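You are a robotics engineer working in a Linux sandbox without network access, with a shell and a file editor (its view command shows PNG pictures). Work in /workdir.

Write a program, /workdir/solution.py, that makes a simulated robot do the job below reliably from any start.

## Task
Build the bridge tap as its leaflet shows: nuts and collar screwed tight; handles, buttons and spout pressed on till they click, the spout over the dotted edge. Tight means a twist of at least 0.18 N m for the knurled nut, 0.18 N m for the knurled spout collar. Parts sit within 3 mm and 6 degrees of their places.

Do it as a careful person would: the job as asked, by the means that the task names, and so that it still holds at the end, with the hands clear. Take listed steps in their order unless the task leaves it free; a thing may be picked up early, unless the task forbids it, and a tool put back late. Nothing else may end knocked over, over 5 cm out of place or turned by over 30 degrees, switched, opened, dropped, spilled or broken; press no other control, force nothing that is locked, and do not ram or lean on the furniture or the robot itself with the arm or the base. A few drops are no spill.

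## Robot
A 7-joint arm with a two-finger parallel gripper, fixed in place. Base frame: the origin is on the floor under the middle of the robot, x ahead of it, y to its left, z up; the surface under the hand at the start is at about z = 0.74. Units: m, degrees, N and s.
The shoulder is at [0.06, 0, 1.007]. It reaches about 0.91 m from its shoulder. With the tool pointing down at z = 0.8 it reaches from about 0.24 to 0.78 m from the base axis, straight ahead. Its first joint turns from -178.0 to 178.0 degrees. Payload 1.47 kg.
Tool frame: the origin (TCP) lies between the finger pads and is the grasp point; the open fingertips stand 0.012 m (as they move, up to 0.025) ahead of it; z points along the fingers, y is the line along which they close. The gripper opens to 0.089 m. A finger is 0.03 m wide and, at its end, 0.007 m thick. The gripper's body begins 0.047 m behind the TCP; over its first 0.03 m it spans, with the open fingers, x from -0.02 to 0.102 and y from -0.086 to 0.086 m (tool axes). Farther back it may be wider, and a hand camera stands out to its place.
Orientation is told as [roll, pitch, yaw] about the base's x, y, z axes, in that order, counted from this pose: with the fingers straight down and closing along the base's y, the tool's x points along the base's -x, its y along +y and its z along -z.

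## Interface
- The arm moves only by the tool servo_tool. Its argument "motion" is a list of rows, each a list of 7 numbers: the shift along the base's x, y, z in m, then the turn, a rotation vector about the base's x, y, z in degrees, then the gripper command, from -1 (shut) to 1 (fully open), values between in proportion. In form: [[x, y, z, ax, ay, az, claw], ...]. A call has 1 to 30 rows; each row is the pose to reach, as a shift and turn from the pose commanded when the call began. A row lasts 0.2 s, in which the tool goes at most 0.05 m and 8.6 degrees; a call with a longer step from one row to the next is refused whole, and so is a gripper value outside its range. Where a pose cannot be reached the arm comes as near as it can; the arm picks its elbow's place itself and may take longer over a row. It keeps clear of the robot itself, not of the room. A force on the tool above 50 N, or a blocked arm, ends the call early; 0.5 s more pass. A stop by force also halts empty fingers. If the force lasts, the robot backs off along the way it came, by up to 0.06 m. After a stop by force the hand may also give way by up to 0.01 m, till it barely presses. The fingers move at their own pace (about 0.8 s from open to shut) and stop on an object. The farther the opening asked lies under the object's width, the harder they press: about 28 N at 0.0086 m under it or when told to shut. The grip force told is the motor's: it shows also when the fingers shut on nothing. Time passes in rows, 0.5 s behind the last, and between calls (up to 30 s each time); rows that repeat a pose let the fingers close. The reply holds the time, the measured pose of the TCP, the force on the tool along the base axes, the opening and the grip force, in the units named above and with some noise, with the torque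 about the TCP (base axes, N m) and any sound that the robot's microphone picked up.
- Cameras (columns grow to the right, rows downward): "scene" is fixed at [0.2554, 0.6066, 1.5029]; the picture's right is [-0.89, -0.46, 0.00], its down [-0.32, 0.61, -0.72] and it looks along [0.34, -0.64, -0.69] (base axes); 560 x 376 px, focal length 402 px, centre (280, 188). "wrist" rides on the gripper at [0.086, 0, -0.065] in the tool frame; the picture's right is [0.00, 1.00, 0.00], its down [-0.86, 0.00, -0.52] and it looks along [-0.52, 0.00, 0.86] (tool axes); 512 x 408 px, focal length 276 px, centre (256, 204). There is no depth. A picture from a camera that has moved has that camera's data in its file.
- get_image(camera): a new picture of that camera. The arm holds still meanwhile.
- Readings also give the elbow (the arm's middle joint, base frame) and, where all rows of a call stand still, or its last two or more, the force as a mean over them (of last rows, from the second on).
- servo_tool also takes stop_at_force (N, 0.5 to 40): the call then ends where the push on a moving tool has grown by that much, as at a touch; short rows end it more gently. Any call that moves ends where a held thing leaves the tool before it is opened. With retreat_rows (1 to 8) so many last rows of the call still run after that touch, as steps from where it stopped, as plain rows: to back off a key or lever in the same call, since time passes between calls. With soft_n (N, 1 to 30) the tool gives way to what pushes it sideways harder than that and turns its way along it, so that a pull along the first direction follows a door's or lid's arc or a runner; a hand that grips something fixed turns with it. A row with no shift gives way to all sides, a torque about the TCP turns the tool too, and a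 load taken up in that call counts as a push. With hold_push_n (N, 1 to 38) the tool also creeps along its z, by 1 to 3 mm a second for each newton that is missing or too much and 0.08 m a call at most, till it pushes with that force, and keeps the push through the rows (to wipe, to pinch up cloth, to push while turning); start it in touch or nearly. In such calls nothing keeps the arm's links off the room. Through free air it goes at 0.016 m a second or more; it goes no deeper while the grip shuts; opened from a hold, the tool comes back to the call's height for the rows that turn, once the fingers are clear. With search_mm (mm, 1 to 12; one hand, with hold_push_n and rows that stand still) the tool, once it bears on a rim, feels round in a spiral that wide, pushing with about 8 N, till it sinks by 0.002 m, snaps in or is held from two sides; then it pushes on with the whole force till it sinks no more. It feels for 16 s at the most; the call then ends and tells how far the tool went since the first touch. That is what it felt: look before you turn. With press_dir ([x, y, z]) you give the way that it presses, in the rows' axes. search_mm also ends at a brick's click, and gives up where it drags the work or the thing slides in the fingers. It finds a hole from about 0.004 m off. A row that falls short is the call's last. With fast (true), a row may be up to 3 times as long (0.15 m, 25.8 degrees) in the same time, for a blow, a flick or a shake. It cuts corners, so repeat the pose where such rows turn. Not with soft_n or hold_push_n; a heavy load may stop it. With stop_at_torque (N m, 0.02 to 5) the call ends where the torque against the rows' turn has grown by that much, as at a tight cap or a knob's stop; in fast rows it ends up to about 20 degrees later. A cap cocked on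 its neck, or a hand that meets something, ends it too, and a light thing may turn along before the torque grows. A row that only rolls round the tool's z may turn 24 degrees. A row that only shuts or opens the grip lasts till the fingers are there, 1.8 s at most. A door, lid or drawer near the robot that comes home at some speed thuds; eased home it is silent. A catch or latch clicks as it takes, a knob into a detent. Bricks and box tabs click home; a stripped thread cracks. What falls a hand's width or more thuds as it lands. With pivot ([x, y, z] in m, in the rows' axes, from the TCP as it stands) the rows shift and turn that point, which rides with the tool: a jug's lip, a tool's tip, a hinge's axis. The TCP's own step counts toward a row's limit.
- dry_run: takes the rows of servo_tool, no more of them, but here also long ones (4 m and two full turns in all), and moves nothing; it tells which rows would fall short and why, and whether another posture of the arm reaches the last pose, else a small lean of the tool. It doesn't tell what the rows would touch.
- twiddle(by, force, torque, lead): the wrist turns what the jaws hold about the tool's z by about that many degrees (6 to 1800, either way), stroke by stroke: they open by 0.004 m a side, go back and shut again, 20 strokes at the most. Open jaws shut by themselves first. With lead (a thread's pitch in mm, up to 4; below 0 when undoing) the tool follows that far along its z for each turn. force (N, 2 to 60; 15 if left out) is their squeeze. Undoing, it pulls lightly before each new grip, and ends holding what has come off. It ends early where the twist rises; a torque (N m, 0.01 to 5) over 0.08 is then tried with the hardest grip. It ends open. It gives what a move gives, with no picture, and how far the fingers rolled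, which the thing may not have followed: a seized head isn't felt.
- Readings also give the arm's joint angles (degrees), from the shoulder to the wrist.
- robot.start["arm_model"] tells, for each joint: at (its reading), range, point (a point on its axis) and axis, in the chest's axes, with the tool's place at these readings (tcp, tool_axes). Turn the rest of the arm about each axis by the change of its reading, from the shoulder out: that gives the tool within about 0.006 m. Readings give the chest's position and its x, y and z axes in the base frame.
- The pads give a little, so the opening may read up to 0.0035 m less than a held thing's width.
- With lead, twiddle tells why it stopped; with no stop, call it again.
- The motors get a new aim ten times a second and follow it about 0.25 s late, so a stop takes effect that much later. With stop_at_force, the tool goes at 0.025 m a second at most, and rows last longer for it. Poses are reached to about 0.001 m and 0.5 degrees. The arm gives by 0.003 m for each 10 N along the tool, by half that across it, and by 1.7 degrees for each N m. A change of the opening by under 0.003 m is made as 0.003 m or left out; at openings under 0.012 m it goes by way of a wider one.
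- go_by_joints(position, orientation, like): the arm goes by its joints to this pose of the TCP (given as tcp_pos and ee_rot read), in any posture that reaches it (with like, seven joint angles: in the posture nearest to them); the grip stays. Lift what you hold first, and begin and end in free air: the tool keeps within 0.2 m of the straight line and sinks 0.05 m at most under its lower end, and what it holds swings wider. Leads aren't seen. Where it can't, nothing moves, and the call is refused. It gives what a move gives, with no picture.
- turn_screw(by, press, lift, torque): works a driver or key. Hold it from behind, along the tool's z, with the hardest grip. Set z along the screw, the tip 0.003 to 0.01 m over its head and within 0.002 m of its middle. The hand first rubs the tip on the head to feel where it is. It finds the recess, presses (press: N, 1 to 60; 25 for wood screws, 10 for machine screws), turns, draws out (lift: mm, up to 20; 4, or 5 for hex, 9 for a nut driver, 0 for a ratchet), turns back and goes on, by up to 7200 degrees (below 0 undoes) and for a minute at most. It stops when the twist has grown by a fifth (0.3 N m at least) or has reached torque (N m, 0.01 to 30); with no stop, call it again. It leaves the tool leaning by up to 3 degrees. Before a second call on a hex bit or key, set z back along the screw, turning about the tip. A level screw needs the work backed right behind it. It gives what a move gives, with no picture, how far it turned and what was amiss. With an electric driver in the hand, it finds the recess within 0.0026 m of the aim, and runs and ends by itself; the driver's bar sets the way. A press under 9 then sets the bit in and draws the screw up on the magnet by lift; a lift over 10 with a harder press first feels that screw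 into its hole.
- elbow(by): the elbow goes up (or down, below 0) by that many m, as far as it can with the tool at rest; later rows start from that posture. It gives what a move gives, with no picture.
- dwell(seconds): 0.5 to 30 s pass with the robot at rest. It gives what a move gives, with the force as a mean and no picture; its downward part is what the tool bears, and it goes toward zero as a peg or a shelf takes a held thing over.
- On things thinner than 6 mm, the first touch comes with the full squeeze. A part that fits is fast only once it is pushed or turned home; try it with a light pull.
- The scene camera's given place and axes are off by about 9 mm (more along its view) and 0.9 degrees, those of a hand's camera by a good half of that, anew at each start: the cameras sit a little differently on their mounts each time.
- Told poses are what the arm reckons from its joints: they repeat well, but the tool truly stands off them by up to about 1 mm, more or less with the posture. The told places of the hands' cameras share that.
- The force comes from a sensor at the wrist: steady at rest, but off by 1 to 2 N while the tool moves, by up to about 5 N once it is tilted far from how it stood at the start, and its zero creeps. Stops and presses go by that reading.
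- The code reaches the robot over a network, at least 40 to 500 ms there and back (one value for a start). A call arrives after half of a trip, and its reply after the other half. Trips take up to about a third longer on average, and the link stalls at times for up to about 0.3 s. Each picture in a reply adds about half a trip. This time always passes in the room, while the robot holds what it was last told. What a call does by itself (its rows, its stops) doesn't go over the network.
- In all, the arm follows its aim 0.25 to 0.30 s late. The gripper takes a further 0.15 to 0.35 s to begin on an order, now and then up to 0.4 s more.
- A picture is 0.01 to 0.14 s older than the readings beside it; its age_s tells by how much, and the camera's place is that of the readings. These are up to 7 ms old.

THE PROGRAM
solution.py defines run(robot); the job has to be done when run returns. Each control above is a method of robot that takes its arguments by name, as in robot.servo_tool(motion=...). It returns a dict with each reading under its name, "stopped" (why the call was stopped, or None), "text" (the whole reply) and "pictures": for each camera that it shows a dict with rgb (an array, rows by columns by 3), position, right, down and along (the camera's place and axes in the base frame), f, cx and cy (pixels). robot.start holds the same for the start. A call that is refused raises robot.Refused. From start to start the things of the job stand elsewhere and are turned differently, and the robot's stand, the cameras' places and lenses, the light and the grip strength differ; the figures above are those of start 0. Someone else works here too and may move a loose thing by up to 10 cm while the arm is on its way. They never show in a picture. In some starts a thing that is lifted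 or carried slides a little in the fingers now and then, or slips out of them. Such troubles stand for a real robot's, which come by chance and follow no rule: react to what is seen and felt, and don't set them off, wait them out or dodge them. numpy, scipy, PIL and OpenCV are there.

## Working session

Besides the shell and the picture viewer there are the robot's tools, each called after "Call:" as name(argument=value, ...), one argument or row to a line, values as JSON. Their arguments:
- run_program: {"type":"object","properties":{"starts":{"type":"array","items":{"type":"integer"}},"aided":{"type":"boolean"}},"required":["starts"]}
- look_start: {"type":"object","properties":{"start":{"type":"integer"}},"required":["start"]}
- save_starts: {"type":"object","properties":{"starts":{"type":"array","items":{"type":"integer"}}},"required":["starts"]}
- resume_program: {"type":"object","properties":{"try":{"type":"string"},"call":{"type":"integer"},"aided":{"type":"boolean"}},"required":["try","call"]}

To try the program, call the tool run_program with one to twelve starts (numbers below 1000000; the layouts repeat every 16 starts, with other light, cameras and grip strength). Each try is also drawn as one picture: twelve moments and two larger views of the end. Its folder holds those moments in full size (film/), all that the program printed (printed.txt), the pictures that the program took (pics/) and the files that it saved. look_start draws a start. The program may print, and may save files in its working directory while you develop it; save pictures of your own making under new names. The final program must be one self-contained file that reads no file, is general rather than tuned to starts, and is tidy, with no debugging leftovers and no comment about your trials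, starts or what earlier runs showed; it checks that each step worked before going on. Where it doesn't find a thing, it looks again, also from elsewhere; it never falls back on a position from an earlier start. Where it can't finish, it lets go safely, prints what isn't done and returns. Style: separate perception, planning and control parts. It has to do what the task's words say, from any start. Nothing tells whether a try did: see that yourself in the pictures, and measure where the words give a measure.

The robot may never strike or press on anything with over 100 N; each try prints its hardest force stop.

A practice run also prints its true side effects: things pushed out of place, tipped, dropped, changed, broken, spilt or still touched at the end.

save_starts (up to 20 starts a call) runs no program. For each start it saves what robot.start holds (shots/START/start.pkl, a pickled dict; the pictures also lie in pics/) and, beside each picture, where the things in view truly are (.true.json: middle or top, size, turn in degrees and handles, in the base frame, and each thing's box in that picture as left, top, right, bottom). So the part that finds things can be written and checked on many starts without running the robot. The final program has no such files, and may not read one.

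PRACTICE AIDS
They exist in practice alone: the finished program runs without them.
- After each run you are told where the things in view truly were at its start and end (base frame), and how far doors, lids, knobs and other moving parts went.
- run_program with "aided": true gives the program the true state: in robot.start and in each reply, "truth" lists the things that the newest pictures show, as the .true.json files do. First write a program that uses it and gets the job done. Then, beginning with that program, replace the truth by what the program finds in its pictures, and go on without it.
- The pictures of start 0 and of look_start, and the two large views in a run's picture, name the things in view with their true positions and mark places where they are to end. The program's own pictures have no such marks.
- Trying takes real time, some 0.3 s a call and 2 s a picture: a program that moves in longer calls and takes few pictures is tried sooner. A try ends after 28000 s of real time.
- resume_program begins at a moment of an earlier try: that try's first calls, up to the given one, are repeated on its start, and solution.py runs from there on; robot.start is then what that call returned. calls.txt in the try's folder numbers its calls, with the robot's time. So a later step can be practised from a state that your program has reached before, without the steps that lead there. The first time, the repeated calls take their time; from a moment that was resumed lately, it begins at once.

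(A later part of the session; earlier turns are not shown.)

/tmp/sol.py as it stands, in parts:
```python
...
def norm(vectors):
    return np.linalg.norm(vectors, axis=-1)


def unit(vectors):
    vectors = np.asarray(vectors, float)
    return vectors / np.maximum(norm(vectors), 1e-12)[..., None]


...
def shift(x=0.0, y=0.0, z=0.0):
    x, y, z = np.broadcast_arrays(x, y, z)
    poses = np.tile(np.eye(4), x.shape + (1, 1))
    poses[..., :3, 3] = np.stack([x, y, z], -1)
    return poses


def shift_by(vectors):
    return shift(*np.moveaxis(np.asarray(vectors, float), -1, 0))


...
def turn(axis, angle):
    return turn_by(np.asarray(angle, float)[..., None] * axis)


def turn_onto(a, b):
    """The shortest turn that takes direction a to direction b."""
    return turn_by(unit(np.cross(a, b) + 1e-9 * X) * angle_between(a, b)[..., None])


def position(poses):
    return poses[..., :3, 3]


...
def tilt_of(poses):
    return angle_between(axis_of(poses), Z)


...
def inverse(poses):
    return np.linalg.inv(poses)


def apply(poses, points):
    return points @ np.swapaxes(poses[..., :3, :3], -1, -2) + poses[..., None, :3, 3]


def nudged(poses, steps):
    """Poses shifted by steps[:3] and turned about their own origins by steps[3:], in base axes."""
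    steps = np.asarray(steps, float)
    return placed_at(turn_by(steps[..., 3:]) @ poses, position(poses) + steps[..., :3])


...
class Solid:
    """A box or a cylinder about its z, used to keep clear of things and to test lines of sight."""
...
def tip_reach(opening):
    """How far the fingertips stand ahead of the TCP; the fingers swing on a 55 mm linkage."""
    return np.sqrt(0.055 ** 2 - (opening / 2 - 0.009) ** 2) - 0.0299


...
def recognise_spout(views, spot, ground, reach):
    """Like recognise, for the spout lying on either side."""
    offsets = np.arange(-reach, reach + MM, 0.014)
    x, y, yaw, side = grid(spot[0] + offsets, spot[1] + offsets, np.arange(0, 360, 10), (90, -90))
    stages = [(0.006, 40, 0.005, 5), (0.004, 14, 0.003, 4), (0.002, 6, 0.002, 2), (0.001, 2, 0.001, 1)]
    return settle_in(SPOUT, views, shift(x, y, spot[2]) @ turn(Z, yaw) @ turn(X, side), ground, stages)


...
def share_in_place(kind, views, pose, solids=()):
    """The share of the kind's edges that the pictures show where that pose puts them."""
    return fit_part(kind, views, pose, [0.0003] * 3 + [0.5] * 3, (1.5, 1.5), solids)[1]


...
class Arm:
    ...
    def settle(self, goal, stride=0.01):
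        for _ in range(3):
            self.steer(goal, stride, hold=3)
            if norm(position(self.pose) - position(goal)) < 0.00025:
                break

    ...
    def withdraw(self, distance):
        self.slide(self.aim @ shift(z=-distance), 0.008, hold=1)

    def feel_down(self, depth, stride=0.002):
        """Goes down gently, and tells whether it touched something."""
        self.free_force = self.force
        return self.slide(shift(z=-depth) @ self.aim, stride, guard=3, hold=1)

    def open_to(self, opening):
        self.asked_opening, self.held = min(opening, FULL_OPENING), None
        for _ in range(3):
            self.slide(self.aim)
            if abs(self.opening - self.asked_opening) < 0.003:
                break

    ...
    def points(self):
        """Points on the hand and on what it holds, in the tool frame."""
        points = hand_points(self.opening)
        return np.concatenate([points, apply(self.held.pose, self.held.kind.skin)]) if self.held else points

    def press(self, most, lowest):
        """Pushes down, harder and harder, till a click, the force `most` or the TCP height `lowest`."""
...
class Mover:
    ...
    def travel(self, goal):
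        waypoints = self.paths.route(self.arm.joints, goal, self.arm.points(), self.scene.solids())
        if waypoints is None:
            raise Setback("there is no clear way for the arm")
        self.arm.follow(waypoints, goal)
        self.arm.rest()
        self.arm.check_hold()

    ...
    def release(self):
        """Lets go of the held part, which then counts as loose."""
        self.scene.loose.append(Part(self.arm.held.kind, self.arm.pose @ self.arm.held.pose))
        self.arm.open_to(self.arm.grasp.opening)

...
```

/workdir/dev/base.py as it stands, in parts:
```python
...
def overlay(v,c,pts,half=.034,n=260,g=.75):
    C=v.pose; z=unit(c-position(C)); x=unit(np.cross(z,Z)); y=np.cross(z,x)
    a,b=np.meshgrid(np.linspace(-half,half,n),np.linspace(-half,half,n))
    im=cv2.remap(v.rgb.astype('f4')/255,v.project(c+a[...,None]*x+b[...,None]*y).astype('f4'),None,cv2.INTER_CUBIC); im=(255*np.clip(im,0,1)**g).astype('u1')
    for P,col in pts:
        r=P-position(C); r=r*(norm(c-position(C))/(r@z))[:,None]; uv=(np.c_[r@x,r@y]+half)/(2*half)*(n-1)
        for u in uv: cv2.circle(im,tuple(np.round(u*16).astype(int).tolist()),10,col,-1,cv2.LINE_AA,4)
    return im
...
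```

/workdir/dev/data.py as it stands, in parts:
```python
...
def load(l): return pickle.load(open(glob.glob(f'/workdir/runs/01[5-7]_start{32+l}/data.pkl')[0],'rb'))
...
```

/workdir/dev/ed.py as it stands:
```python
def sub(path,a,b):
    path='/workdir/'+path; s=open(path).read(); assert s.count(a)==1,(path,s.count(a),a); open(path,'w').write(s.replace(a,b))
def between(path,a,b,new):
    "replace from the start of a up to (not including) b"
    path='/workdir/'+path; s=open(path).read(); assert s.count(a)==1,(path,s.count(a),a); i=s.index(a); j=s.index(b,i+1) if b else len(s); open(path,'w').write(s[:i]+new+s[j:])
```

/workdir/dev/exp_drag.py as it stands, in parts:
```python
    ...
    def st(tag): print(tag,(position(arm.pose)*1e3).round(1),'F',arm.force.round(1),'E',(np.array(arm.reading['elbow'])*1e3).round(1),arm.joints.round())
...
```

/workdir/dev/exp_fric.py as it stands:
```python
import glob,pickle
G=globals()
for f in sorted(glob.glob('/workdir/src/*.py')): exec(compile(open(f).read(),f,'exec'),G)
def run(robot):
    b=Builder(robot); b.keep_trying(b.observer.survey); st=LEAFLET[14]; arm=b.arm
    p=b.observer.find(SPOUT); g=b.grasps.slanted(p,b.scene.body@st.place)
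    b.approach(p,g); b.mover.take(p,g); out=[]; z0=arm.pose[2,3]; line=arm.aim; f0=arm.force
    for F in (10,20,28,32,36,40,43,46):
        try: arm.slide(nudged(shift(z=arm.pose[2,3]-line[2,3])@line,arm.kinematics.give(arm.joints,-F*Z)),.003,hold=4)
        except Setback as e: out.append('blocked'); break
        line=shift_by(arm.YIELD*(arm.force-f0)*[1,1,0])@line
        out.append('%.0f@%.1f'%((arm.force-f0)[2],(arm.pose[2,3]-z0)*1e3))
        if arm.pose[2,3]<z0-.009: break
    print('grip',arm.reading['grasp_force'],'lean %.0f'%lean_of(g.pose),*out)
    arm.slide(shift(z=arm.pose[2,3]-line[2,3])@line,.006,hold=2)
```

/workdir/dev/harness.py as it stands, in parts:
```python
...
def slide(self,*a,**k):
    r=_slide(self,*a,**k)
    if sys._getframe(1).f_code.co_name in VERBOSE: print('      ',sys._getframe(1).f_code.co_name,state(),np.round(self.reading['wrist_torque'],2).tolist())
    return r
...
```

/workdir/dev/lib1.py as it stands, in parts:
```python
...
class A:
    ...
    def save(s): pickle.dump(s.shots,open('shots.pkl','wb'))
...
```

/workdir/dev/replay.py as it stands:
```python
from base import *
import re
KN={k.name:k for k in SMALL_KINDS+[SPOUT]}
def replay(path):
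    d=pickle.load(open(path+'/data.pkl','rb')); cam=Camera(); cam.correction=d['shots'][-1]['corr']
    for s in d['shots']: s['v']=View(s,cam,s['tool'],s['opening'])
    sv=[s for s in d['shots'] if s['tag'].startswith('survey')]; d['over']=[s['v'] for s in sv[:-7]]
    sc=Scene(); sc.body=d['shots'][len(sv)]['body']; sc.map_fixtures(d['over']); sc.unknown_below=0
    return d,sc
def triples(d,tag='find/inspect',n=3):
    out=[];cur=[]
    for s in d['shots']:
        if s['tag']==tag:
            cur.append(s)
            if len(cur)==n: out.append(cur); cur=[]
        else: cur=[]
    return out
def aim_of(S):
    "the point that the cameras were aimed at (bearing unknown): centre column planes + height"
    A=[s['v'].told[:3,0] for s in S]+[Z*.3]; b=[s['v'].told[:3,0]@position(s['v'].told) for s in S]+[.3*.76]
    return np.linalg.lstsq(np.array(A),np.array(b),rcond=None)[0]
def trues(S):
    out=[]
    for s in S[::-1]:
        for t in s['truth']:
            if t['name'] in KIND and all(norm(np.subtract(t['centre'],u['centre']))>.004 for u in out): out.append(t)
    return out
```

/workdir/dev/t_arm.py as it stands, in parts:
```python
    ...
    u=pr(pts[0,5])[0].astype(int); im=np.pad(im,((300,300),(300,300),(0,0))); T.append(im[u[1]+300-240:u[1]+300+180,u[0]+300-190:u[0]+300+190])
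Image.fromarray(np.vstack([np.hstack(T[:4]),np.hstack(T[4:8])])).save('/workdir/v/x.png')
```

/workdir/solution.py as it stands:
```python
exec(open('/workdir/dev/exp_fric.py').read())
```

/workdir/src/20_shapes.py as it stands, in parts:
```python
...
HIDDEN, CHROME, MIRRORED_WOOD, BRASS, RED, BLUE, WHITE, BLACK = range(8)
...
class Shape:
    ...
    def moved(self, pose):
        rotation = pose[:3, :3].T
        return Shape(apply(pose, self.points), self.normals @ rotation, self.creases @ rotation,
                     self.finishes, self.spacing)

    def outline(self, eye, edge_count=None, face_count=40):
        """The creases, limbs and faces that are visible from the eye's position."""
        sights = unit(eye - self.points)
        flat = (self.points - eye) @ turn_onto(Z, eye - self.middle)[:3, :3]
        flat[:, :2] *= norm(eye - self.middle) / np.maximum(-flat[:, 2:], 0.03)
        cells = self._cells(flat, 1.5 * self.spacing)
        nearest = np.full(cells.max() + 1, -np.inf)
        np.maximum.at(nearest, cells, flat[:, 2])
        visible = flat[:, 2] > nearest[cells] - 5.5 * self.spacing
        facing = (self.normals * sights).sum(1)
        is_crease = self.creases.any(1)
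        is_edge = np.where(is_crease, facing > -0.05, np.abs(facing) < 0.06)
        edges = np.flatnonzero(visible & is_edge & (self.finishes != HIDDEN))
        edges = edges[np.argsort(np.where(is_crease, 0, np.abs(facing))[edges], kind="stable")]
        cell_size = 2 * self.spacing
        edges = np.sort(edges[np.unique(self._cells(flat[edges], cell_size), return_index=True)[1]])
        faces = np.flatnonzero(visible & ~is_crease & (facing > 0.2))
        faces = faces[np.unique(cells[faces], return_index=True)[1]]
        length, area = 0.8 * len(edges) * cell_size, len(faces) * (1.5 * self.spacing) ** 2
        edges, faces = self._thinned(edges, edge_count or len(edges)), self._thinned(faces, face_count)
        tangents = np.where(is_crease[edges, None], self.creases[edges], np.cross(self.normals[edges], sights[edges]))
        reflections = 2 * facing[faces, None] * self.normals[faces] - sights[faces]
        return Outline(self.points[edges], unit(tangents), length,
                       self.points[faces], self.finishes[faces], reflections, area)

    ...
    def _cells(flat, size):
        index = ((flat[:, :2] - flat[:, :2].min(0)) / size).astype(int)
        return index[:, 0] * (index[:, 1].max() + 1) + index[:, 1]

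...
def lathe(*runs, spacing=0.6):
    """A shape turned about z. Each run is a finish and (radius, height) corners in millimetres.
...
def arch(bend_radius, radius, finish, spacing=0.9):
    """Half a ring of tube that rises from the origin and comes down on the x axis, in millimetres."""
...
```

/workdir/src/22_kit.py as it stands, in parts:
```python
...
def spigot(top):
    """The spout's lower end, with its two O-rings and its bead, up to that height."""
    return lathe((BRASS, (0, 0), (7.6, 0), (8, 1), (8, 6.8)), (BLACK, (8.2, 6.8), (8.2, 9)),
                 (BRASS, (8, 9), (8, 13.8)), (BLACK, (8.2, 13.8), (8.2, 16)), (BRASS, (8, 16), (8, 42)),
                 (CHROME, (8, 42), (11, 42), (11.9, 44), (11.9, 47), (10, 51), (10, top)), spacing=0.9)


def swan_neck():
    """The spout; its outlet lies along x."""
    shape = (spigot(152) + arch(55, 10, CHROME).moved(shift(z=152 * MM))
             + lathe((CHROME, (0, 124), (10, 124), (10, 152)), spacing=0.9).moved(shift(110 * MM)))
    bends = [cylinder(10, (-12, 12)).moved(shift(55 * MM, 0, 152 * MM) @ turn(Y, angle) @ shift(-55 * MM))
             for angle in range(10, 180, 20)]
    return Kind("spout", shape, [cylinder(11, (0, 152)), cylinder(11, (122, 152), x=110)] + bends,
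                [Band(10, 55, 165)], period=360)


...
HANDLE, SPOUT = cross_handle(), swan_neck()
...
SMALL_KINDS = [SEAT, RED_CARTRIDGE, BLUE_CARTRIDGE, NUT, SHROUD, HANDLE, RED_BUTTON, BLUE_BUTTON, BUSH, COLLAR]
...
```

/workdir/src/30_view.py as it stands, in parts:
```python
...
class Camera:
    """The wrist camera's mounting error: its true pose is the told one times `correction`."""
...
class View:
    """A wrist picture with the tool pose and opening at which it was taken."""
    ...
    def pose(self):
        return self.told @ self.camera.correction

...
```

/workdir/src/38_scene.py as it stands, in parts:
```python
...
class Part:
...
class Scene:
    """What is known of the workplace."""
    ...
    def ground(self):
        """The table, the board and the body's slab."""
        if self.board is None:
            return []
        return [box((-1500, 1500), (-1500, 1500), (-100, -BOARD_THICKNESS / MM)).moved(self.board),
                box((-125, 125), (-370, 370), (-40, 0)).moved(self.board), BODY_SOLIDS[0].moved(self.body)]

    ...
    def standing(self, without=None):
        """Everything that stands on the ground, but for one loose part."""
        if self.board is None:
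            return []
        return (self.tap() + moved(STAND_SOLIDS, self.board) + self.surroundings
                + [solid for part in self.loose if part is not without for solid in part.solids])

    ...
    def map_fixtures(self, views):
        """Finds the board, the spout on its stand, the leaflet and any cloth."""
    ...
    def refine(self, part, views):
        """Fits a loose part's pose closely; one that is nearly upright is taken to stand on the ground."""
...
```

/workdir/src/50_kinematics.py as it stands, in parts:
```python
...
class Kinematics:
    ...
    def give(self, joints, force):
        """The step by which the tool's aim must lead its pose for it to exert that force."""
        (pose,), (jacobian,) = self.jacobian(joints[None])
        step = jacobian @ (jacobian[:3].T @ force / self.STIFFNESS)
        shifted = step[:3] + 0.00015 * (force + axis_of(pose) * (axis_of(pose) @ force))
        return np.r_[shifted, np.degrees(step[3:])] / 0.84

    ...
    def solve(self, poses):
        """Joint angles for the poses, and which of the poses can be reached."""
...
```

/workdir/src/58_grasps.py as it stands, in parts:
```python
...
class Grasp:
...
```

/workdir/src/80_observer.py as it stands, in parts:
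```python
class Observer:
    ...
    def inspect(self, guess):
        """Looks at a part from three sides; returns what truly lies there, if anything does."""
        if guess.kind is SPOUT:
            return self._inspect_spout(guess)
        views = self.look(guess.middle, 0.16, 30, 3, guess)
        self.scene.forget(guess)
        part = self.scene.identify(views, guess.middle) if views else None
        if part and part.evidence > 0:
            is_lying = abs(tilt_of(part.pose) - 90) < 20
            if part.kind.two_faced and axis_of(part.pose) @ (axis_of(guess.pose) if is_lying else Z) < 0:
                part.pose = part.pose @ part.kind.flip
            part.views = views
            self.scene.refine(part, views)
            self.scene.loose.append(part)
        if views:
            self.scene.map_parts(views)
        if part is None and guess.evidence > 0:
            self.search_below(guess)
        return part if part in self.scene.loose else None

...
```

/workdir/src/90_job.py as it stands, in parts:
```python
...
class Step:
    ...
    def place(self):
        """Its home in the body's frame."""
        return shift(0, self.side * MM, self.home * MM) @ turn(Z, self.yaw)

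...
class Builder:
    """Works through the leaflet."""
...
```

Call:
run_program(
  starts=[112,113,118,119,121,123],
  aided=true,
)

```text
start 112: the program ran to its end; ended at 160 s after 83 calls; force stops 0; side effects: wt spout is still touched; picture: runs/027_start112/film.png
truly, at the start (base frame, m): valve seat middle [0.549, 0.146, 0.757], turned -179.0 degrees; red tap cartridge middle [0.799, -0.166, 0.758], turned 110.0 degrees; valve shroud middle [0.545, 0.048, 0.765], turned 19.0 degrees; valve seat middle [0.727, -0.039, 0.757], turned -33.0 degrees; blue tap cartridge middle [0.589, 0.36, 0.752], turned 178.0 degrees; valve shroud middle [0.554, -0.292, 0.765], turned 172.0 degrees; spout bush middle [0.76, 0.092, 0.758], turned -122.0 degrees; knurled nut middle [0.674, 0.127, 0.758], turned 166.0 degrees; cross handle middle [0.645, 0.215, 0.766], turned -90.0 degrees; red index button middle [0.66, -0.416, 0.76], turned 18.0 degrees; knurled nut middle [0.535, -0.375, 0.758], turned -111.0 degrees; cross handle middle [0.669, -0.318, 0.766], turned 162.0 degrees; blue index button middle [0.563, 0.274, 0.76], turned -131.0 degrees; knurled spout collar middle [0.598, 0.135, 0.762], turned -175.0 degrees; swan neck spout middle [0.728, -0.315, 0.863], turned 0.0 degrees
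truly, at the end (base frame, m): red tap cartridge middle [0.799, -0.166, 0.758], turned 110.0 degrees; blue tap cartridge middle [0.589, 0.36, 0.752], turned 178.0 degrees; valve shroud middle [0.554, -0.292, 0.765], turned 172.0 degrees; spout bush middle [0.76, 0.092, 0.758], turned -122.0 degrees; knurled nut middle [0.674, 0.127, 0.758], turned 166.0 degrees; cross handle middle [0.645, 0.215, 0.766], turned -90.0 degrees; red index button middle [0.66, -0.416, 0.76], turned 18.0 degrees; knurled nut middle [0.535, -0.375, 0.758], turned -111.0 degrees; cross handle middle [0.669, -0.318, 0.766], turned 162.0 degrees; blue index button middle [0.563, 0.274, 0.76], turned -131.0 degrees; knurled spout collar middle [0.598, 0.135, 0.762], turned -175.0 degrees; swan neck spout middle [0.728, -0.315, 0.864], turned 1.0 degrees; tap body middle [0.64, -0.05, 0.814], turned -90.0 degrees; tap kit board middle [0.64, -0.05, 0.808], turned -90.0 degrees; tap leaflet middle [0.915, -0.025, 0.873], turned -91.0 degrees; blue t-shirt middle [0.918, -0.523, 0.784], its own corners (two of the hem, then the upper outer ends) [[1.012, -0.515, 0.743], [0.907, -0.542, 0.742], [0.999, -0.394, 0.752], [0.987, -0.583, 0.741]], the middle of its top edge [0.808, -0.491, 0.744], 12% lying open
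grip 27.6 lean 30 10@0.2 20@0.1 27@-0.1 30@-1.6 30@-7.2 30@-16.7

start 113: the program ran to its end; ended at 276 s after 139 calls; force stops 0; side effects: wt spout is still touched; picture: runs/027_start113/film.png
truly, at the start (base frame, m): valve seat middle [0.546, -0.067, 0.757], turned 135.0 degrees; red tap cartridge middle [0.801, -0.084, 0.76], turned -45.0 degrees; valve shroud middle [0.502, 0.252, 0.761], turned 147.0 degrees; valve seat middle [0.739, -0.002, 0.757], turned -97.0 degrees; blue tap cartridge middle [0.674, 0.223, 0.779], turned -4.0 degrees; valve shroud middle [0.567, -0.321, 0.765], turned 23.0 degrees; spout bush middle [0.762, 0.099, 0.758], turned -126.0 degrees; knurled nut middle [0.518, 0.047, 0.758], turned 59.0 degrees; cross handle middle [0.644, 0.31, 0.766], turned -142.0 degrees; red index button middle [0.686, -0.41, 0.76], turned -68.0 degrees; knurled nut middle [0.568, -0.403, 0.758], turned 93.0 degrees; cross handle middle [0.606, -0.242, 0.766], turned 64.0 degrees; blue index button middle [0.517, 0.108, 0.76], turned -165.0 degrees; knurled spout collar middle [0.725, 0.225, 0.762], turned -90.0 degrees; swan neck spout middle [0.728, -0.315, 0.863], turned 0.0 degrees; tap body middle [0.64, -0.05, 0.814], turned -90.0 degrees
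truly, at the end (base frame, m): valve seat middle [0.546, -0.067, 0.757], turned 135.0 degrees; red tap cartridge middle [0.801, -0.084, 0.76], turned -45.0 degrees; valve shroud middle [0.502, 0.252, 0.761], turned 147.0 degrees; valve seat middle [0.739, -0.002, 0.757], turned -97.0 degrees; blue tap cartridge middle [0.674, 0.223, 0.779], turned -4.0 degrees; valve shroud middle [0.567, -0.321, 0.765], turned 23.0 degrees; spout bush middle [0.762, 0.099, 0.758], turned -126.0 degrees; knurled nut middle [0.518, 0.047, 0.758], turned 59.0 degrees; cross handle middle [0.644, 0.31, 0.766], turned -142.0 degrees; knurled nut middle [0.568, -0.403, 0.758], turned 93.0 degrees; cross handle middle [0.606, -0.242, 0.766], turned 64.0 degrees; blue index button middle [0.517, 0.108, 0.76], turned -165.0 degrees; knurled spout collar middle [0.725, 0.225, 0.762], turned -90.0 degrees; swan neck spout middle [0.727, -0.315, 0.864], turned 0.0 degrees; tap kit board middle [0.64, -0.05, 0.808], turned -90.0 degrees; tap body middle [0.64, -0.05, 0.814], turned -90.0 degrees
trying again, as the pictures of the tap's body don't agree
grip 27.8 lean 45 9@0.0 20@-0.1 28@-0.2 30@-1.5 30@-6.2 30@-14.2

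start 118: the program ran to its end; ended at 164 s after 82 calls; force stops 0; side effects: wt spout is still touched; picture: runs/027_start118/film.png
truly, at the start (base frame, m): valve seat middle [0.682, 0.141, 0.757], turned -106.0 degrees; red tap cartridge middle [0.566, -0.268, 0.779], turned -157.0 degrees; valve shroud middle [0.529, 0.05, 0.765], turned 45.0 degrees; blue tap cartridge middle [0.518, 0.178, 0.779], turned 134.0 degrees; valve shroud middle [0.789, -0.111, 0.753], turned 5.0 degrees; spout bush middle [0.738, 0.206, 0.758], turned 135.0 degrees; knurled nut middle [0.509, 0.269, 0.756], turned -8.0 degrees; cross handle middle [0.516, -0.054, 0.766], turned -69.0 degrees; red index button middle [0.544, -0.378, 0.76], turned -36.0 degrees; knurled nut middle [0.603, -0.426, 0.756], turned -44.0 degrees; cross handle middle [0.645, -0.315, 0.766], turned -90.0 degrees; blue index button middle [0.605, 0.114, 0.76], turned -71.0 degrees; knurled spout collar middle [0.64, 0.332, 0.757], turned -133.0 degrees; swan neck spout middle [0.728, -0.315, 0.863], turned 0.0 degrees; tap body middle [0.64, -0.05, 0.814], turned -90.0 degrees
truly, at the end (base frame, m): valve seat middle [0.682, 0.141, 0.757], turned -106.0 degrees; red tap cartridge middle [0.566, -0.268, 0.779], turned -157.0 degrees; valve shroud middle [0.529, 0.05, 0.765], turned 45.0 degrees; blue tap cartridge middle [0.518, 0.178, 0.779], turned 134.0 degrees; valve shroud middle [0.789, -0.111, 0.753], turned 5.0 degrees; knurled nut middle [0.509, 0.269, 0.756], turned -8.0 degrees; cross handle middle [0.516, -0.054, 0.766], turned -69.0 degrees; red index button middle [0.544, -0.378, 0.76], turned -36.0 degrees; knurled nut middle [0.603, -0.426, 0.756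], turned -44.0 degrees; cross handle middle [0.645, -0.315, 0.766], turned -90.0 degrees; blue index button middle [0.605, 0.114, 0.76], turned -71.0 degrees; knurled spout collar middle [0.64, 0.332, 0.757], turned -133.0 degrees; swan neck spout middle [0.727, -0.315, 0.864], turned 0.0 degrees; tap body middle [0.64, -0.05, 0.814], turned -90.0 degrees; tap kit board middle [0.64, -0.05, 0.808], turned -90.0 degrees; tap leaflet middle [0.931, -0.05, 0.873], turned -90.0 degrees
grip 27.8 lean 30 9@0.0 20@-0.1 28@0.0 30@-0.8 29@-7.6 29@-17.7

start 119: the program ran to its end; ended at 230 s after 131 calls; force stops 0; side effects: wt spout is still touched; picture: runs/027_start119/film.png
truly, at the start (base frame, m): valve seat middle [0.476, -0.268, 0.757], turned 83.0 degrees; red tap cartridge middle [0.273, -0.605, 0.779], turned 24.0 degrees; valve shroud middle [0.537, -0.346, 0.765], turned -72.0 degrees; valve seat middle [0.34, -0.63, 0.757], turned -39.0 degrees; blue tap cartridge middle [0.655, -0.132, 0.752], turned 136.0 degrees; valve shroud middle [0.559, -0.521, 0.765], turned -34.0 degrees; spout bush middle [0.575, -0.452, 0.758], turned -110.0 degrees; knurled nut middle [0.584, -0.209, 0.758], turned 135.0 degrees; cross handle middle [0.608, -0.304, 0.766], turned -135.0 degrees; red index button middle [0.232, -0.447, 0.748], turned -166.0 degrees; knurled nut middle [0.13, -0.732, 0.756], turned 109.0 degrees; cross handle middle [0.233, -0.679, 0.766], turned -135.0 degrees; blue index button middle [0.525, -0.138, 0.748], turned -11.0 degrees; knurled spout collar middle [0.672, -0.354, 0.762], turned -135.0 degrees; swan neck spout middle [0.292, -0.738, 0.863], turned -45.0 degrees
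truly, at the end (base frame, m): red tap cartridge middle [0.273, -0.605, 0.779], turned 25.0 degrees; valve shroud middle [0.537, -0.346, 0.765], turned -72.0 degrees; valve seat middle [0.34, -0.63, 0.757], turned -39.0 degrees; valve shroud middle [0.559, -0.521, 0.765], turned -34.0 degrees; spout bush middle [0.575, -0.452, 0.758], turned -110.0 degrees; cross handle middle [0.608, -0.304, 0.766], turned -135.0 degrees; red index button middle [0.232, -0.447, 0.748], turned -166.0 degrees; knurled nut middle [0.13, -0.732, 0.756], turned 109.0 degrees; cross handle middle [0.233, -0.679, 0.766], turned -135.0 degrees; knurled spout collar middle [0.672, -0.354, 0.762], turned -135.0 degrees; swan neck spout middle [0.293, -0.736, 0.864], turned -45.0 degrees; tap body middle [0.417, -0.488, 0.814], turned -135.0 degrees; tap kit board middle [0.417, -0.488, 0.808], turned -135.0 degrees; tap leaflet middle [0.624, -0.676, 0.873], turned -134.0 degrees; blue t-shirt middle [0.28, -1.019, 0.784], its own corners (two of the hem, then the upper outer ends) [[0.352, -1.08, 0.743], [0.259, -1.025, 0.742], [0.428, -0.985, 0.752], [0.286, -1.11, 0.741]], the middle of its top edge [0.224, -0.918, 0.744], 12% lying open
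trying again, as the pictures of the tap's body don't agree
grip 27.9 lean 45 10@0.0 18@-0.1 27@-0.1 30@-0.6 30@-5.2 30@-13.5

start 121: the program ran to its end; ended at 137 s after 81 calls; force stops 0; side effects: wt spout is still touched; picture: runs/027_start121/film.png
truly, at the start (base frame, m): valve seat middle [0.521, -0.116, 0.757], turned 119.0 degrees; red tap cartridge middle [0.551, -0.3, 0.779], turned 171.0 degrees; valve shroud middle [0.5, 0.24, 0.761], turned -100.0 degrees; valve seat middle [0.565, -0.18, 0.757], turned -90.0 degrees; blue tap cartridge middle [0.54, 0.027, 0.779], turned 99.0 degrees; valve shroud middle [0.748, -0.101, 0.765], turned -178.0 degrees; spout bush middle [0.797, 0.121, 0.746], turned -130.0 degrees; knurled nut middle [0.665, 0.26, 0.758], turned -52.0 degrees; cross handle middle [0.542, 0.119, 0.766], turned 7.0 degrees; red index button middle [0.437, -0.332, 0.749], turned 19.0 degrees; knurled nut middle [0.59, -0.35, 0.758], turned -14.0 degrees; cross handle middle [0.642, -0.197, 0.766], turned 33.0 degrees; blue index button middle [0.664, 0.191, 0.76], turned 123.0 degrees; knurled spout collar middle [0.594, 0.243, 0.762], turned -57.0 degrees; swan neck spout middle [0.728, -0.265, 0.863], turned 0.0 degrees; tap body middle [0.64, 0.0, 0.814], turned -90.0 degrees
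truly, at the end (base frame, m): valve seat middle [0.521, -0.116, 0.757], turned 119.0 degrees; red tap cartridge middle [0.551, -0.3, 0.779], turned 171.0 degrees; valve shroud middle [0.5, 0.24, 0.76], turned -100.0 degrees; valve seat middle [0.565, -0.18, 0.757], turned -90.0 degrees; blue tap cartridge middle [0.54, 0.027, 0.779], turned 99.0 degrees; valve shroud middle [0.748, -0.101, 0.765], turned -178.0 degrees; spout bush middle [0.797, 0.121, 0.746], turned -130.0 degrees; knurled nut middle [0.665, 0.26, 0.758], turned -52.0 degrees; cross handle middle [0.542, 0.119, 0.766], turned 7.0 degrees; red index button middle [0.437, -0.332, 0.749], turned 19.0 degrees; cross handle middle [0.642, -0.197, 0.766], turned 33.0 degrees; blue index button middle [0.664, 0.191, 0.76], turned 123.0 degrees; knurled spout collar middle [0.594, 0.243, 0.762], turned -57.0 degrees; swan neck spout middle [0.727, -0.264, 0.864], turned 0.0 degrees; tap leaflet middle [0.918, -0.081, 0.873], turned -89.0 degrees; tap body middle [0.64, 0.0, 0.814], turned -90.0 degrees
grip 27.4 lean 45 9@0.0 20@-0.1 28@-0.2 30@-0.5 27@-6.7 30@-14.8

start 123: the program ran to its end; ended at 165 s after 82 calls; force stops 0; side effects: wt spout is still touched; picture: runs/027_start123/film.png
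truly, at the start (base frame, m): valve seat middle [0.545, 0.087, 0.745], turned -157.0 degrees; red tap cartridge middle [0.636, -0.298, 0.779], turned -156.0 degrees; valve shroud middle [0.688, 0.073, 0.765], turned 20.0 degrees; valve seat middle [0.639, -0.256, 0.757], turned 175.0 degrees; blue tap cartridge middle [0.582, 0.262, 0.779], turned 153.0 degrees; valve shroud middle [0.839, -0.229, 0.753], turned 105.0 degrees; spout bush middle [0.75, 0.114, 0.758], turned 131.0 degrees; knurled nut middle [0.581, -0.071, 0.758], turned -165.0 degrees; cross handle middle [0.695, 0.165, 0.766], turned -90.0 degrees; red index button middle [0.585, -0.42, 0.76], turned 93.0 degrees; knurled nut middle [0.642, -0.479, 0.755], turned -138.0 degrees; cross handle middle [0.607, -0.362, 0.766], turned 1.0 degrees; blue index button middle [0.507, 0.156, 0.749], turned -96.0 degrees; knurled spout collar middle [0.554, 0.033, 0.758], turned -82.0 degrees; swan neck spout middle [0.778, -0.365, 0.863], turned 0.0 degrees
truly, at the end (base frame, m): valve seat middle [0.545, 0.087, 0.745], turned -157.0 degrees; red tap cartridge middle [0.636, -0.298, 0.779], turned -156.0 degrees; valve shroud middle [0.688, 0.073, 0.765], turned 20.0 degrees; valve seat middle [0.639, -0.256, 0.757], turned 175.0 degrees; blue tap cartridge middle [0.582, 0.262, 0.779], turned 153.0 degrees; valve shroud middle [0.839, -0.229, 0.753], turned 105.0 degrees; spout bush middle [0.75, 0.114, 0.758], turned 131.0 degrees; knurled nut middle [0.581, -0.071, 0.758], turned -165.0 degrees; cross handle middle [0.695, 0.165, 0.766], turned -90.0 degrees; red index button middle [0.585, -0.42, 0.76], turned 93.0 degrees; cross handle middle [0.607, -0.362, 0.766], turned 1.0 degrees; blue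 index button middle [0.507, 0.156, 0.749], turned -96.0 degrees; knurled spout collar middle [0.554, 0.033, 0.758], turned -82.0 degrees; swan neck spout middle [0.777, -0.364, 0.864], turned 0.0 degrees; tap kit board middle [0.69, -0.1, 0.808], turned -90.0 degrees; tap body middle [0.69, -0.1, 0.814], turned -90.0 degrees
grip 28.0 lean 45 10@0.0 19@0.0 27@-0.1 29@-1.3 26@-9.8
```

```bash
cd /workdir; cat dev/exp_drag.py | head -20 | cut -c1-240; cat > dev/resume.py <<'E'
# rebuilds a Builder from a saved try, to go on from one of its calls
import glob,pickle
G=globals()
def resumed(robot,path,call,mounted):
    d=pickle.load(open(path+'/data.pkl','rb'))
    class R:
        start=dict(d['start'],**{k:v for k,v in robot.start.items() if k not in('pictures','arm_model','chest position')}); Refused=robot.Refused
        def __getattr__(s,n): return getattr(robot,n)
    b=Builder(R()); shots=[s for s in d['shots'] if s['call']<=call]; cam=b.observer.camera; cam.correction=shots[-1]['corr']
    sv=[s for s in shots if s['tag'].startswith('survey')]; sc=b.scene; sc.body=shots[len(sv)]['body']
    sc.map_fixtures([View(s,cam,s['tool'],s['opening']) for s in sv[:-7]]); sc.unknown_below=0
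    sc.body=([s for s in d['shots'] if s['call']>call]+shots[-1:])[0]['body']; sc.loose=[]
    while len(sc.mounted)<mounted: st=b.to_do.pop(0); sc.mounted.append(Part(st.kind,st.place))
    if shots[-1]['held']:
        k={k.name:k for k in SMALL_KINDS+[SPOUT]}[shots[-1]['held'][0]]; b.arm.held=Part(k,shots[-1]['held'][1]); w=k.bands[0].width
        b.arm.grasp=Grasp(inverse(b.arm.held.pose),w,w+.014); b.arm.asked_opening=0
    return b
E
cat > dev/exp_top.py <<'E'
import glob,pickle
G=globals()
for f in sorted(glob.glob('/workdir/src/*.py'))+['/workdir/dev/resume.py']: exec(compile(open(f).read(),f,'exec'),G)
np.set_printoptions(precision=1,suppress=True,linewidth=200)
def run(robot):
    b=resumed(robot,'/workdir/runs/025_start96',1333,14); arm=b.arm; st=LEAFLET[14]; shots=[]
    def tr(tag):
        r=robot.get_image(camera='wrist'); shots.append(dict(r['pictures']['wrist'],tag=tag,tool=arm.pose,opening=arm.opening,truth=r.get('truth')))
        print(tag,[(t['name'][:8],t['centre'],t.get('tilt'),t.get('yaw')) for t in r['truth'] if 'swan' in t['name'] or 'body' in t['name']])
    arm.free_force=arm.force-Z; arm.press(10,0); tr('pressed')
    b.mover.release(); tr('released'); sp=b.scene.loose[0]; arm.withdraw(.05); tr('withdrawn')
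    top=b.scene.body@st.place@shift(.055,0,.217); way=unit(position(b.scene.body@st.place@shift(z=.02))-position(top))
    tools=top@turn(Z,(90,-90))@shift(z=tip_reach(0))@DOWN; j,ok=b.paths.kinematics.solve(tools); print(j,ok); T=tools[np.abs(j[:,6]).argmin()]
    b.mover.travel(shift(z=.04)@T); arm.open_to(0); tr('above'); arm.settle(shift(z=.008)@T)
    print('touch',arm.feel_down(.014),(position(arm.pose)-position(T))*1e3,way*10)
    line=arm.aim
    for F in (6,10,14,18,22,26,30,34,38,42):
        arm.slide(nudged(shift(z=arm.pose[2,3]-line[2,3])@line,arm.kinematics.give(arm.joints,F*way)),.003,hold=3)
        line=shift_by(arm.YIELD*(arm.force-arm.free_force+F*way)*[1,1,0])@line
        print(F,arm.force-arm.free_force,(position(arm.pose)-position(T))*1e3,arm.clicked)
    tr('max'); arm.slide(shift(z=arm.pose[2,3]-line[2,3])@line,.006,hold=2); arm.withdraw(.04); tr('end')
E
echo "exec(open('/workdir/dev/exp_top.py').read())" > solution.py
```

```text
import sys,glob,pickle
G=globals()
for f in sorted(glob.glob('/workdir/src/*.py')): exec(compile(open(f).read(),f,'exec'),G)
np.set_printoptions(precision=1,suppress=True,linewidth=200)
def run(robot):
    start,sc_state=pickle.load(open('/workdir/v/l10.pkl','rb'))
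    kin=Kinematics(start); sc=Scene(); sc.body,sc.board,sur=sc_state; sc.surroundings=[Solid(*s) for s in sur]; sc.unknown_below=0
    sc.loose=[Part(HANDLE,shift(.604,.467,.752))]
    arm=Arm(robot,kin); paths=Pathfinder(kin,sc); mv=Mover(arm,paths)
    def st(tag): print(tag,(position(arm.pose)*1e3).round(1),'F',arm.force.round(1),'E',(np.array(arm.reading['elbow'])*1e3).round(1),arm.joints.round())
    def truth():
        r=robot.get_image(camera='scene'); print([(t['name'][:7],t['centre'],t['tilt']) for t in r['truth'] if 'leaf' in t['name'] or ('nut' in t['name'] and t['centre'][1]>.4)])
    c=np.array([.7184,.5477,.765]); inward=unit((kin.shoulder-c)*[1,1,0])
    def tool(lean,roll,near,depth):
        T=turn_onto(X, inward) @ turn(Y, lean) @ DOWN@turn(Z,roll)
        tips = apply(T, np.concatenate([solid.corners() for solid in finger_solids(0)[::5]])); lo=tips[tips[:,2]<tips[:,2].min()+MM].mean(0)
        return placed_at(T,c+near*inward-depth*Z-lo)
    arm.open_to(0); truth()
    T=tool(48,ROLL,NEAR,0)
    mv.travel(shift(z=.012)@T@shift(z=-.05)); st('standoff')
```

Call:
resume_program(
  try="025_start96",
  call=1333,
  aided=true,
)

```text
start 96: the program ran to its end; ended at 2436 s after 33 calls; force stops 0; side effects: none; picture: runs/028_start96/film.png
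truly, at the start (base frame, m): valve seat middle [0.549, 0.146, 0.757], turned -179.0 degrees; red tap cartridge middle [0.799, -0.166, 0.758], turned 110.0 degrees; valve shroud middle [0.545, 0.048, 0.765], turned 19.0 degrees; valve seat middle [0.727, -0.039, 0.757], turned -33.0 degrees; blue tap cartridge middle [0.589, 0.36, 0.752], turned 178.0 degrees; valve shroud middle [0.554, -0.292, 0.765], turned 172.0 degrees; spout bush middle [0.76, 0.092, 0.758], turned -122.0 degrees; knurled nut middle [0.674, 0.127, 0.758], turned 166.0 degrees; cross handle middle [0.645, 0.215, 0.766], turned -90.0 degrees; red index button middle [0.66, -0.416, 0.76], turned 18.0 degrees; knurled nut middle [0.535, -0.375, 0.758], turned -111.0 degrees; cross handle middle [0.669, -0.318, 0.766], turned 162.0 degrees; blue index button middle [0.563, 0.274, 0.76], turned -131.0 degrees; knurled spout collar middle [0.598, 0.135, 0.762], turned -175.0 degrees; swan neck spout middle [0.728, -0.315, 0.863], turned 0.0 degrees
truly, at the end (base frame, m): valve shroud middle [0.64, 0.039, 0.865], turned 101.0 degrees; valve shroud middle [0.64, -0.14, 0.865], turned -166.0 degrees; cross handle middle [0.64, 0.04, 0.896], turned -90.0 degrees; red index button middle [0.64, 0.04, 0.912], turned 64.0 degrees; cross handle middle [0.64, -0.14, 0.896], turned 0.0 degrees; blue index button middle [0.64, -0.14, 0.912], turned -104.0 degrees; knurled spout collar middle [0.64, -0.05, 0.876], turned 160.0 degrees; swan neck spout middle [0.585, -0.05, 0.955], turned -90.0 degrees; tap body middle [0.64, -0.05, 0.814], turned -90.0 degrees; tap kit board middle [0.64, -0.05, 0.808], turned -90.0 degrees; tap leaflet middle [0.915, -0.025, 0.873], turned -91.0 degrees
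pressed [('swan nec', [0.585, -0.051, 0.956], 0, -90.0), ('tap body', [0.64, -0.05, 0.814], 0, -90.0)]
released [('swan nec', [0.58, -0.05, 0.953], 3, -90.0), ('tap body', [0.64, -0.05, 0.814], 0, -90.0)]
withdrawn [('swan nec', [0.58, -0.05, 0.953], 3, -90.0), ('tap body', [0.64, -0.05, 0.814], 0, -90.0)]
[[ -5.4  10.2   0.   84.5  -0.   85.3 -95.6]
 [ -5.4  10.2   0.   84.5  -0.   85.3  84.4]] [ True  True]
above [('swan nec', [0.58, -0.05, 0.953], 3, -90.0), ('tap body', [0.64, -0.05, 0.814], 0, -90.0)]
touch True [-0.1  0.6 -5. ] [ 2.7  0.  -9.6]
6 [-0.7  0.1  5.8] [-0.1  0.4 -5.3] False
10 [-1.8  0.2  9.7] [-0.2 -0.  -5.5] False
14 [ 1.8 -0.7 13.6] [ 2.6  0.1 -5.2] True
18 [ 4.2 -1.  16.6] [ 3.2 -0.1 -5.2] True
22 [ 2.2 -0.8 20.7] [ 3.9 -0.2 -5.4] True
26 [-0.7 -0.5 26.2] [ 4.1 -0.2 -5.4] True
30 [-3.  -1.  30.5] [ 4.7 -0.1 -5.2] True
34 [-3.7 -0.8 34.6] [ 4.9 -0.  -5.3] True
38 [-5.5 -0.6 38.5] [ 5.4 -0.2 -5.1] True
42 [-6.5  0.1 42.5] [ 6.5 -0.2 -4.8] True
max [('swan nec', [0.584, -0.05, 0.954], 1, -90.0), ('tap body', [0.64, -0.05, 0.814], 0, -90.0)]
end [('swan nec', [0.585, -0.05, 0.955], 0, -90.0), ('tap body', [0.64, -0.05, 0.814], 0, -90.0)]
```

```bash
cd /workdir/dev; cat > t_x.py <<'E'
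from replay import *
from PIL import Image
T=[]
for r in ('96','111'):
    d,sc=replay('/workdir/runs/025_start'+r); p=sc.loose[0]
    S=[s for s in d['shots'] if '_inspect_spout' in s['tag']][:3]; V=[s['v'] for s in S]; sc.refine(p,V)
    C=[s['v'] for s in d['shots'] if 'confirm' in s['tag'] and s['call']>S[0]['call']][:1]
    for v in V+C:
        c=apply(p.pose,np.array([[.11,0,.138]]))[0]; o=SPOUT.shape.outline(position(inverse(p.pose)@v.pose))
        T.append(np.vstack([overlay(v,c,[],.03,190),overlay(v,c,[(apply(p.pose,o.points),(0,255,0))],.03,190)]))
Image.fromarray(np.hstack(T)).save('/workdir/v/x.png')
E
OMP_NUM_THREADS=1 python3 t_x.py
```

```text
(no output)
```

View /workdir/v/x.png

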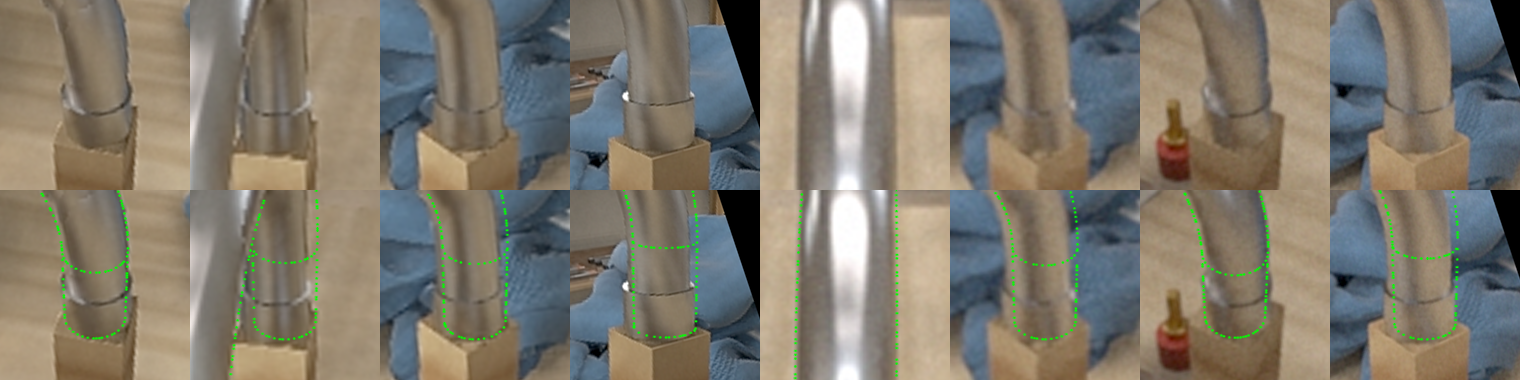

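```bash
cd /workdir/dev; cp -r ../src /tmp/src_bak028; cat > mk_sp.py <<'E'
# collects spout views (inspect triple + confirm) with the truth
from replay import *
out=[]
for path in sorted(glob.glob('/workdir/runs/02[0-5]*/data.pkl')):
    try: d,sc=replay(path[:-9])
    except Exception as e: print(path,e); continue
    S=d['shots']; i=0; n=0
    while i<len(S):
        if '_inspect_spout' in S[i]['tag']:
            j=i
            while j<len(S) and '_inspect_spout' in S[j]['tag']: j+=1
            grp=S[max(i,j-3):j]; conf=[s for s in S[j:j+1] if 'confirm' in s['tag']]
            t=[t for s in grp for t in s['truth'] or [] if 'swan' in t['name']]
            if t and n<4:
                n+=1; out.append(dict(run=path.split('/')[-2],shots=[{k:v for k,v in s.items() if k!='v'} for s in grp+conf],n=len(grp),truth=t[-1],corr=S[-1]['corr'],body=grp[0]['body'],board=sc.board,sur=[(s.pose,s.half,s.is_round) for s in sc.surroundings],step=grp[0]['step']))
            i=j
        else: i+=1
    del d
pickle.dump(out,open('/workdir/v/spouts.pkl','wb')); print(len(out),[(o['run'][9:],o['truth']['tilt'],len(o['shots'])) for o in out])
E
OMP_NUM_THREADS=1 python3 mk_sp.py 2>&1 | tail -3 | cut -c1-1500; python3 -c "
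import pickle; print(pickle.load(open('/workdir/v/spouts.pkl','rb'))[0]['truth'])"
```

```text
43 [('67', 0, 4), ('67', 0, 4), ('67', 0, 4), ('67', 0, 4), ('72', 0, 4), ('72', 91, 4), ('73', 0, 4), ('73', 0, 4), ('73', 0, 4), ('73', 0, 4), ('75', 0, 4), ('76', 0, 4), ('76', 0, 4), ('76', 91, 4), ('77', 0, 4), ('79', 0, 4), ('84', 0, 4), ('84', 55, 3), ('89', 0, 4), ('94', 0, 4), ('94', 91, 4), ('100', 0, 4), ('100', 91, 4), ('100', 91, 4), ('101', 0, 4), ('103', 0, 4), ('103', 91, 4), ('103', 91, 4), ('106', 0, 4), ('106', 0, 4), ('111', 0, 4), ('111', 0, 4), ('111', 0, 4), ('111', 0, 4), ('96', 0, 4), ('96', 91, 4), ('96', 91, 4), ('98', 0, 4), ('98', 91, 4), ('99', 0, 4), ('99', 0, 4), ('99', 91, 4), ('99', 91, 4)]
{'name': 'swan neck spout', 'centre': [0.728, -0.315, 0.863], 'size': [0.024, 0.134, 0.217], 'yaw': 0.0, 'tilt': 0, 'foot_top_z': [0.755, 0.972]}
```

```bash
cd /workdir/dev; cat > t_sp.py <<'E'
from replay import *
import os
D=pickle.load(open('/workdir/v/spouts.pkl','rb'))
def setup(o):
    cam=Camera(); cam.correction=o['corr']; V=[View(s,cam,s['tool'],s['opening']) for s in o['shots']]
    sc=Scene(); sc.body,sc.board=o['body'],o['board']; sc.surroundings=[Solid(*s) for s in o['sur']]; sc.mounted=[Part(s.kind,s.place) for s in LEAFLET[:o['step']]]
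    return sc,V[:o['n']],V[o['n']:]
f='/workdir/v/spouts_init.pkl'
if not os.path.exists(f):
    I=[]
    for o in D:
        sc,V,C=setup(o); t=o['truth']
        I.append(sc.board@SPOUT_ON_STAND if t['tilt']==0 else recognise_spout(V,np.array(t['centre']),sc.ground(),.028)[0])
    pickle.dump(I,open(f,'wb'))
I=pickle.load(open(f,'rb'))
if __name__=='__main__':
  R=[]
  for o,P in zip(D,I):
    sc,V,C=setup(o); t=o['truth']
    if t['tilt']==55: continue
    p=Part(SPOUT,P); sc.loose=[p]; sc.refine(p,V); so=sc.standing(p); s3=share_in_place(SPOUT,V,p.pose,so); s1=share_in_place(SPOUT,C,p.pose,so)
    neg=[max(share_in_place(SPOUT,W,shift_by(w)@p.pose,so) for w in turn(Z,(0,90,180,270))[:,:3,0]*.012) for W in (V,C)]
    e=(p.middle-t['centre'])*1e3; R.append([t['tilt'],s3,s1,*neg,*e,tilt_of(p.pose)-t['tilt']])
    if len(sys.argv)>1: print(o['run'],np.round(R[-1],2))
  R=np.array(R); np.set_printoptions(precision=2)
  for m in (R[:,0]==0,R[:,0]>0): print('n',m.sum(),'(tilt s3 s1 neg3 neg1 ex ey ez dtilt)\n min',R[m].min(0),'\n med',np.median(R[m],0),'\n max',R[m].max(0))
E
time OMP_NUM_THREADS=1 python3 t_sp.py
```

```text
n 30 (tilt s3 s1 neg3 neg1 ex ey ez dtilt)
 min [ 0.    0.31  0.14  0.13  0.08 -2.3  -1.34 -0.5   0.  ] 
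 med [ 0.    0.38  0.26  0.16  0.22 -0.97  0.25  0.25  0.  ] 
 max [0.   0.44 0.42 0.24 0.42 0.35 2.07 1.28 0.  ]
n 12 (tilt s3 s1 neg3 neg1 ex ey ez dtilt)
 min [91.    0.31  0.2   0.17  0.1  -1.79 -3.82 -3.97 -1.69] 
 med [91.    0.45  0.39  0.19  0.15  0.47 -1.57 -1.58 -0.15] 
 max [91.    0.52  0.56  0.31  0.29  3.44  0.69 -0.04  1.87]
real	0m35.400s
user	0m34.875s
sys	0m0.218s
```

```bash
cd /workdir/dev; python3 - <<'E'
from ed import *
between('src/20_shapes.py','    def outline(self','        edges = np.flatnonzero','''    def seamless(self, height):
        """The shape without the creases at that height, in millimetres, where it only joins another."""
        return replace(self, creases=self.creases * (np.abs(self.points[:, 2:] - height * MM) > 1e-6))

    def outline(self, eye, edge_count=None, face_count=40):
        """The creases, limbs and faces that are visible from the eye's position."""
        sights = unit(eye - self.points)
        facing = (self.normals * sights).sum(1)
        is_crease = self.creases.any(1)
        is_edge = np.where(is_crease, facing > -0.05, np.abs(facing) < 0.06)
        limbs = np.flatnonzero(is_edge & ~is_crease)
        beside_limbs = self.points[limbs] + 2.2 * self.spacing * self.normals[limbs]
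        flat = (np.concatenate([self.points, beside_limbs]) - eye) @ turn_onto(Z, eye - self.middle)[:3, :3]
        flat[:, :2] *= norm(eye - self.middle) / np.maximum(-flat[:, 2:], 0.03)
        cells, count = self._cells(flat, 1.5 * self.spacing), len(self.points)
        nearest = np.full(cells.max() + 1, -np.inf)
        np.maximum.at(nearest, cells[:count], flat[:count, 2])
        visible, visible_beside = np.split(flat[:, 2] > nearest[cells] - 5.5 * self.spacing, [count])
        visible[limbs] |= visible_beside
''')
between('src/22_kit.py','    shape = (spigot(152)','    bends =','''    outlet = lathe((CHROME, (0, 122), (11.2, 122), (11.2, 138), (10, 138), (10, 152)), spacing=0.9).seamless(152)
    shape = spigot(152) + arch(55, 10, CHROME).moved(shift(z=152 * MM)) + outlet.moved(shift(110 * MM))
''')
sub('src/22_kit.py',"(10, top)), spacing=0.9)","(10, top)), spacing=0.9).seamless(top)")
E
cat > t_x.py <<'E'
from base import *
G={}
for f in sorted(glob.glob('/tmp/src_bak028/[012]*.py')): exec(compile(open(f).read(),f,'exec'),G)
for a,b in zip(SMALL_KINDS+[SPOUT],G['SMALL_KINDS']+[G['SPOUT']]):
    print(a.name,[(len(b.shape.outline(e).points),len(a.shape.outline(e).points)) for e in [.17*np.array([np.sin(t),.1,np.cos(t)])+a.shape.middle*[1,1,1.5] for t in np.radians([15,30,45,90])]])
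E
OMP_NUM_THREADS=1 python3 t_x.py; OMP_NUM_THREADS=1 python3 t_sp.py
```

```text
valve seat [(110, 110), (118, 119), (113, 115), (71, 77)]
red cartridge [(163, 172), (183, 196), (186, 201), (156, 166)]
blue cartridge [(163, 172), (183, 196), (186, 201), (156, 166)]
knurled nut [(166, 171), (186, 193), (177, 189), (79, 105)]
valve shroud [(136, 169), (155, 175), (152, 180), (80, 117)]
cross handle [(326, 331), (323, 334), (308, 315), (214, 225)]
red button [(82, 78), (82, 84), (77, 79), (76, 92)]
blue button [(82, 78), (82, 84), (77, 79), (76, 92)]
spout bush [(175, 177), (171, 174), (158, 162), (64, 74)]
spout collar [(232, 239), (233, 247), (213, 233), (90, 115)]
spout [(258, 311), (272, 333), (298, 365), (365, 398)]
n 30 (tilt s3 s1 neg3 neg1 ex ey ez dtilt)
 min [ 0.    0.34  0.16  0.13  0.1  -1.83 -1.34 -0.51  0.  ] 
 med [ 0.    0.41  0.38  0.16  0.22 -0.31 -0.01  0.27  0.  ] 
 max [0.   0.52 0.5  0.23 0.38 0.73 1.46 1.26 0.  ]
n 12 (tilt s3 s1 neg3 neg1 ex ey ez dtilt)
 min [91.    0.32  0.25  0.16  0.1  -1.22 -3.68 -5.3  -1.83] 
 med [91.    0.45  0.41  0.19  0.15  0.9  -0.89 -1.64 -0.03] 
 max [91.    0.52  0.57  0.3   0.28  4.17  0.82 -0.2   2.1 ]
```

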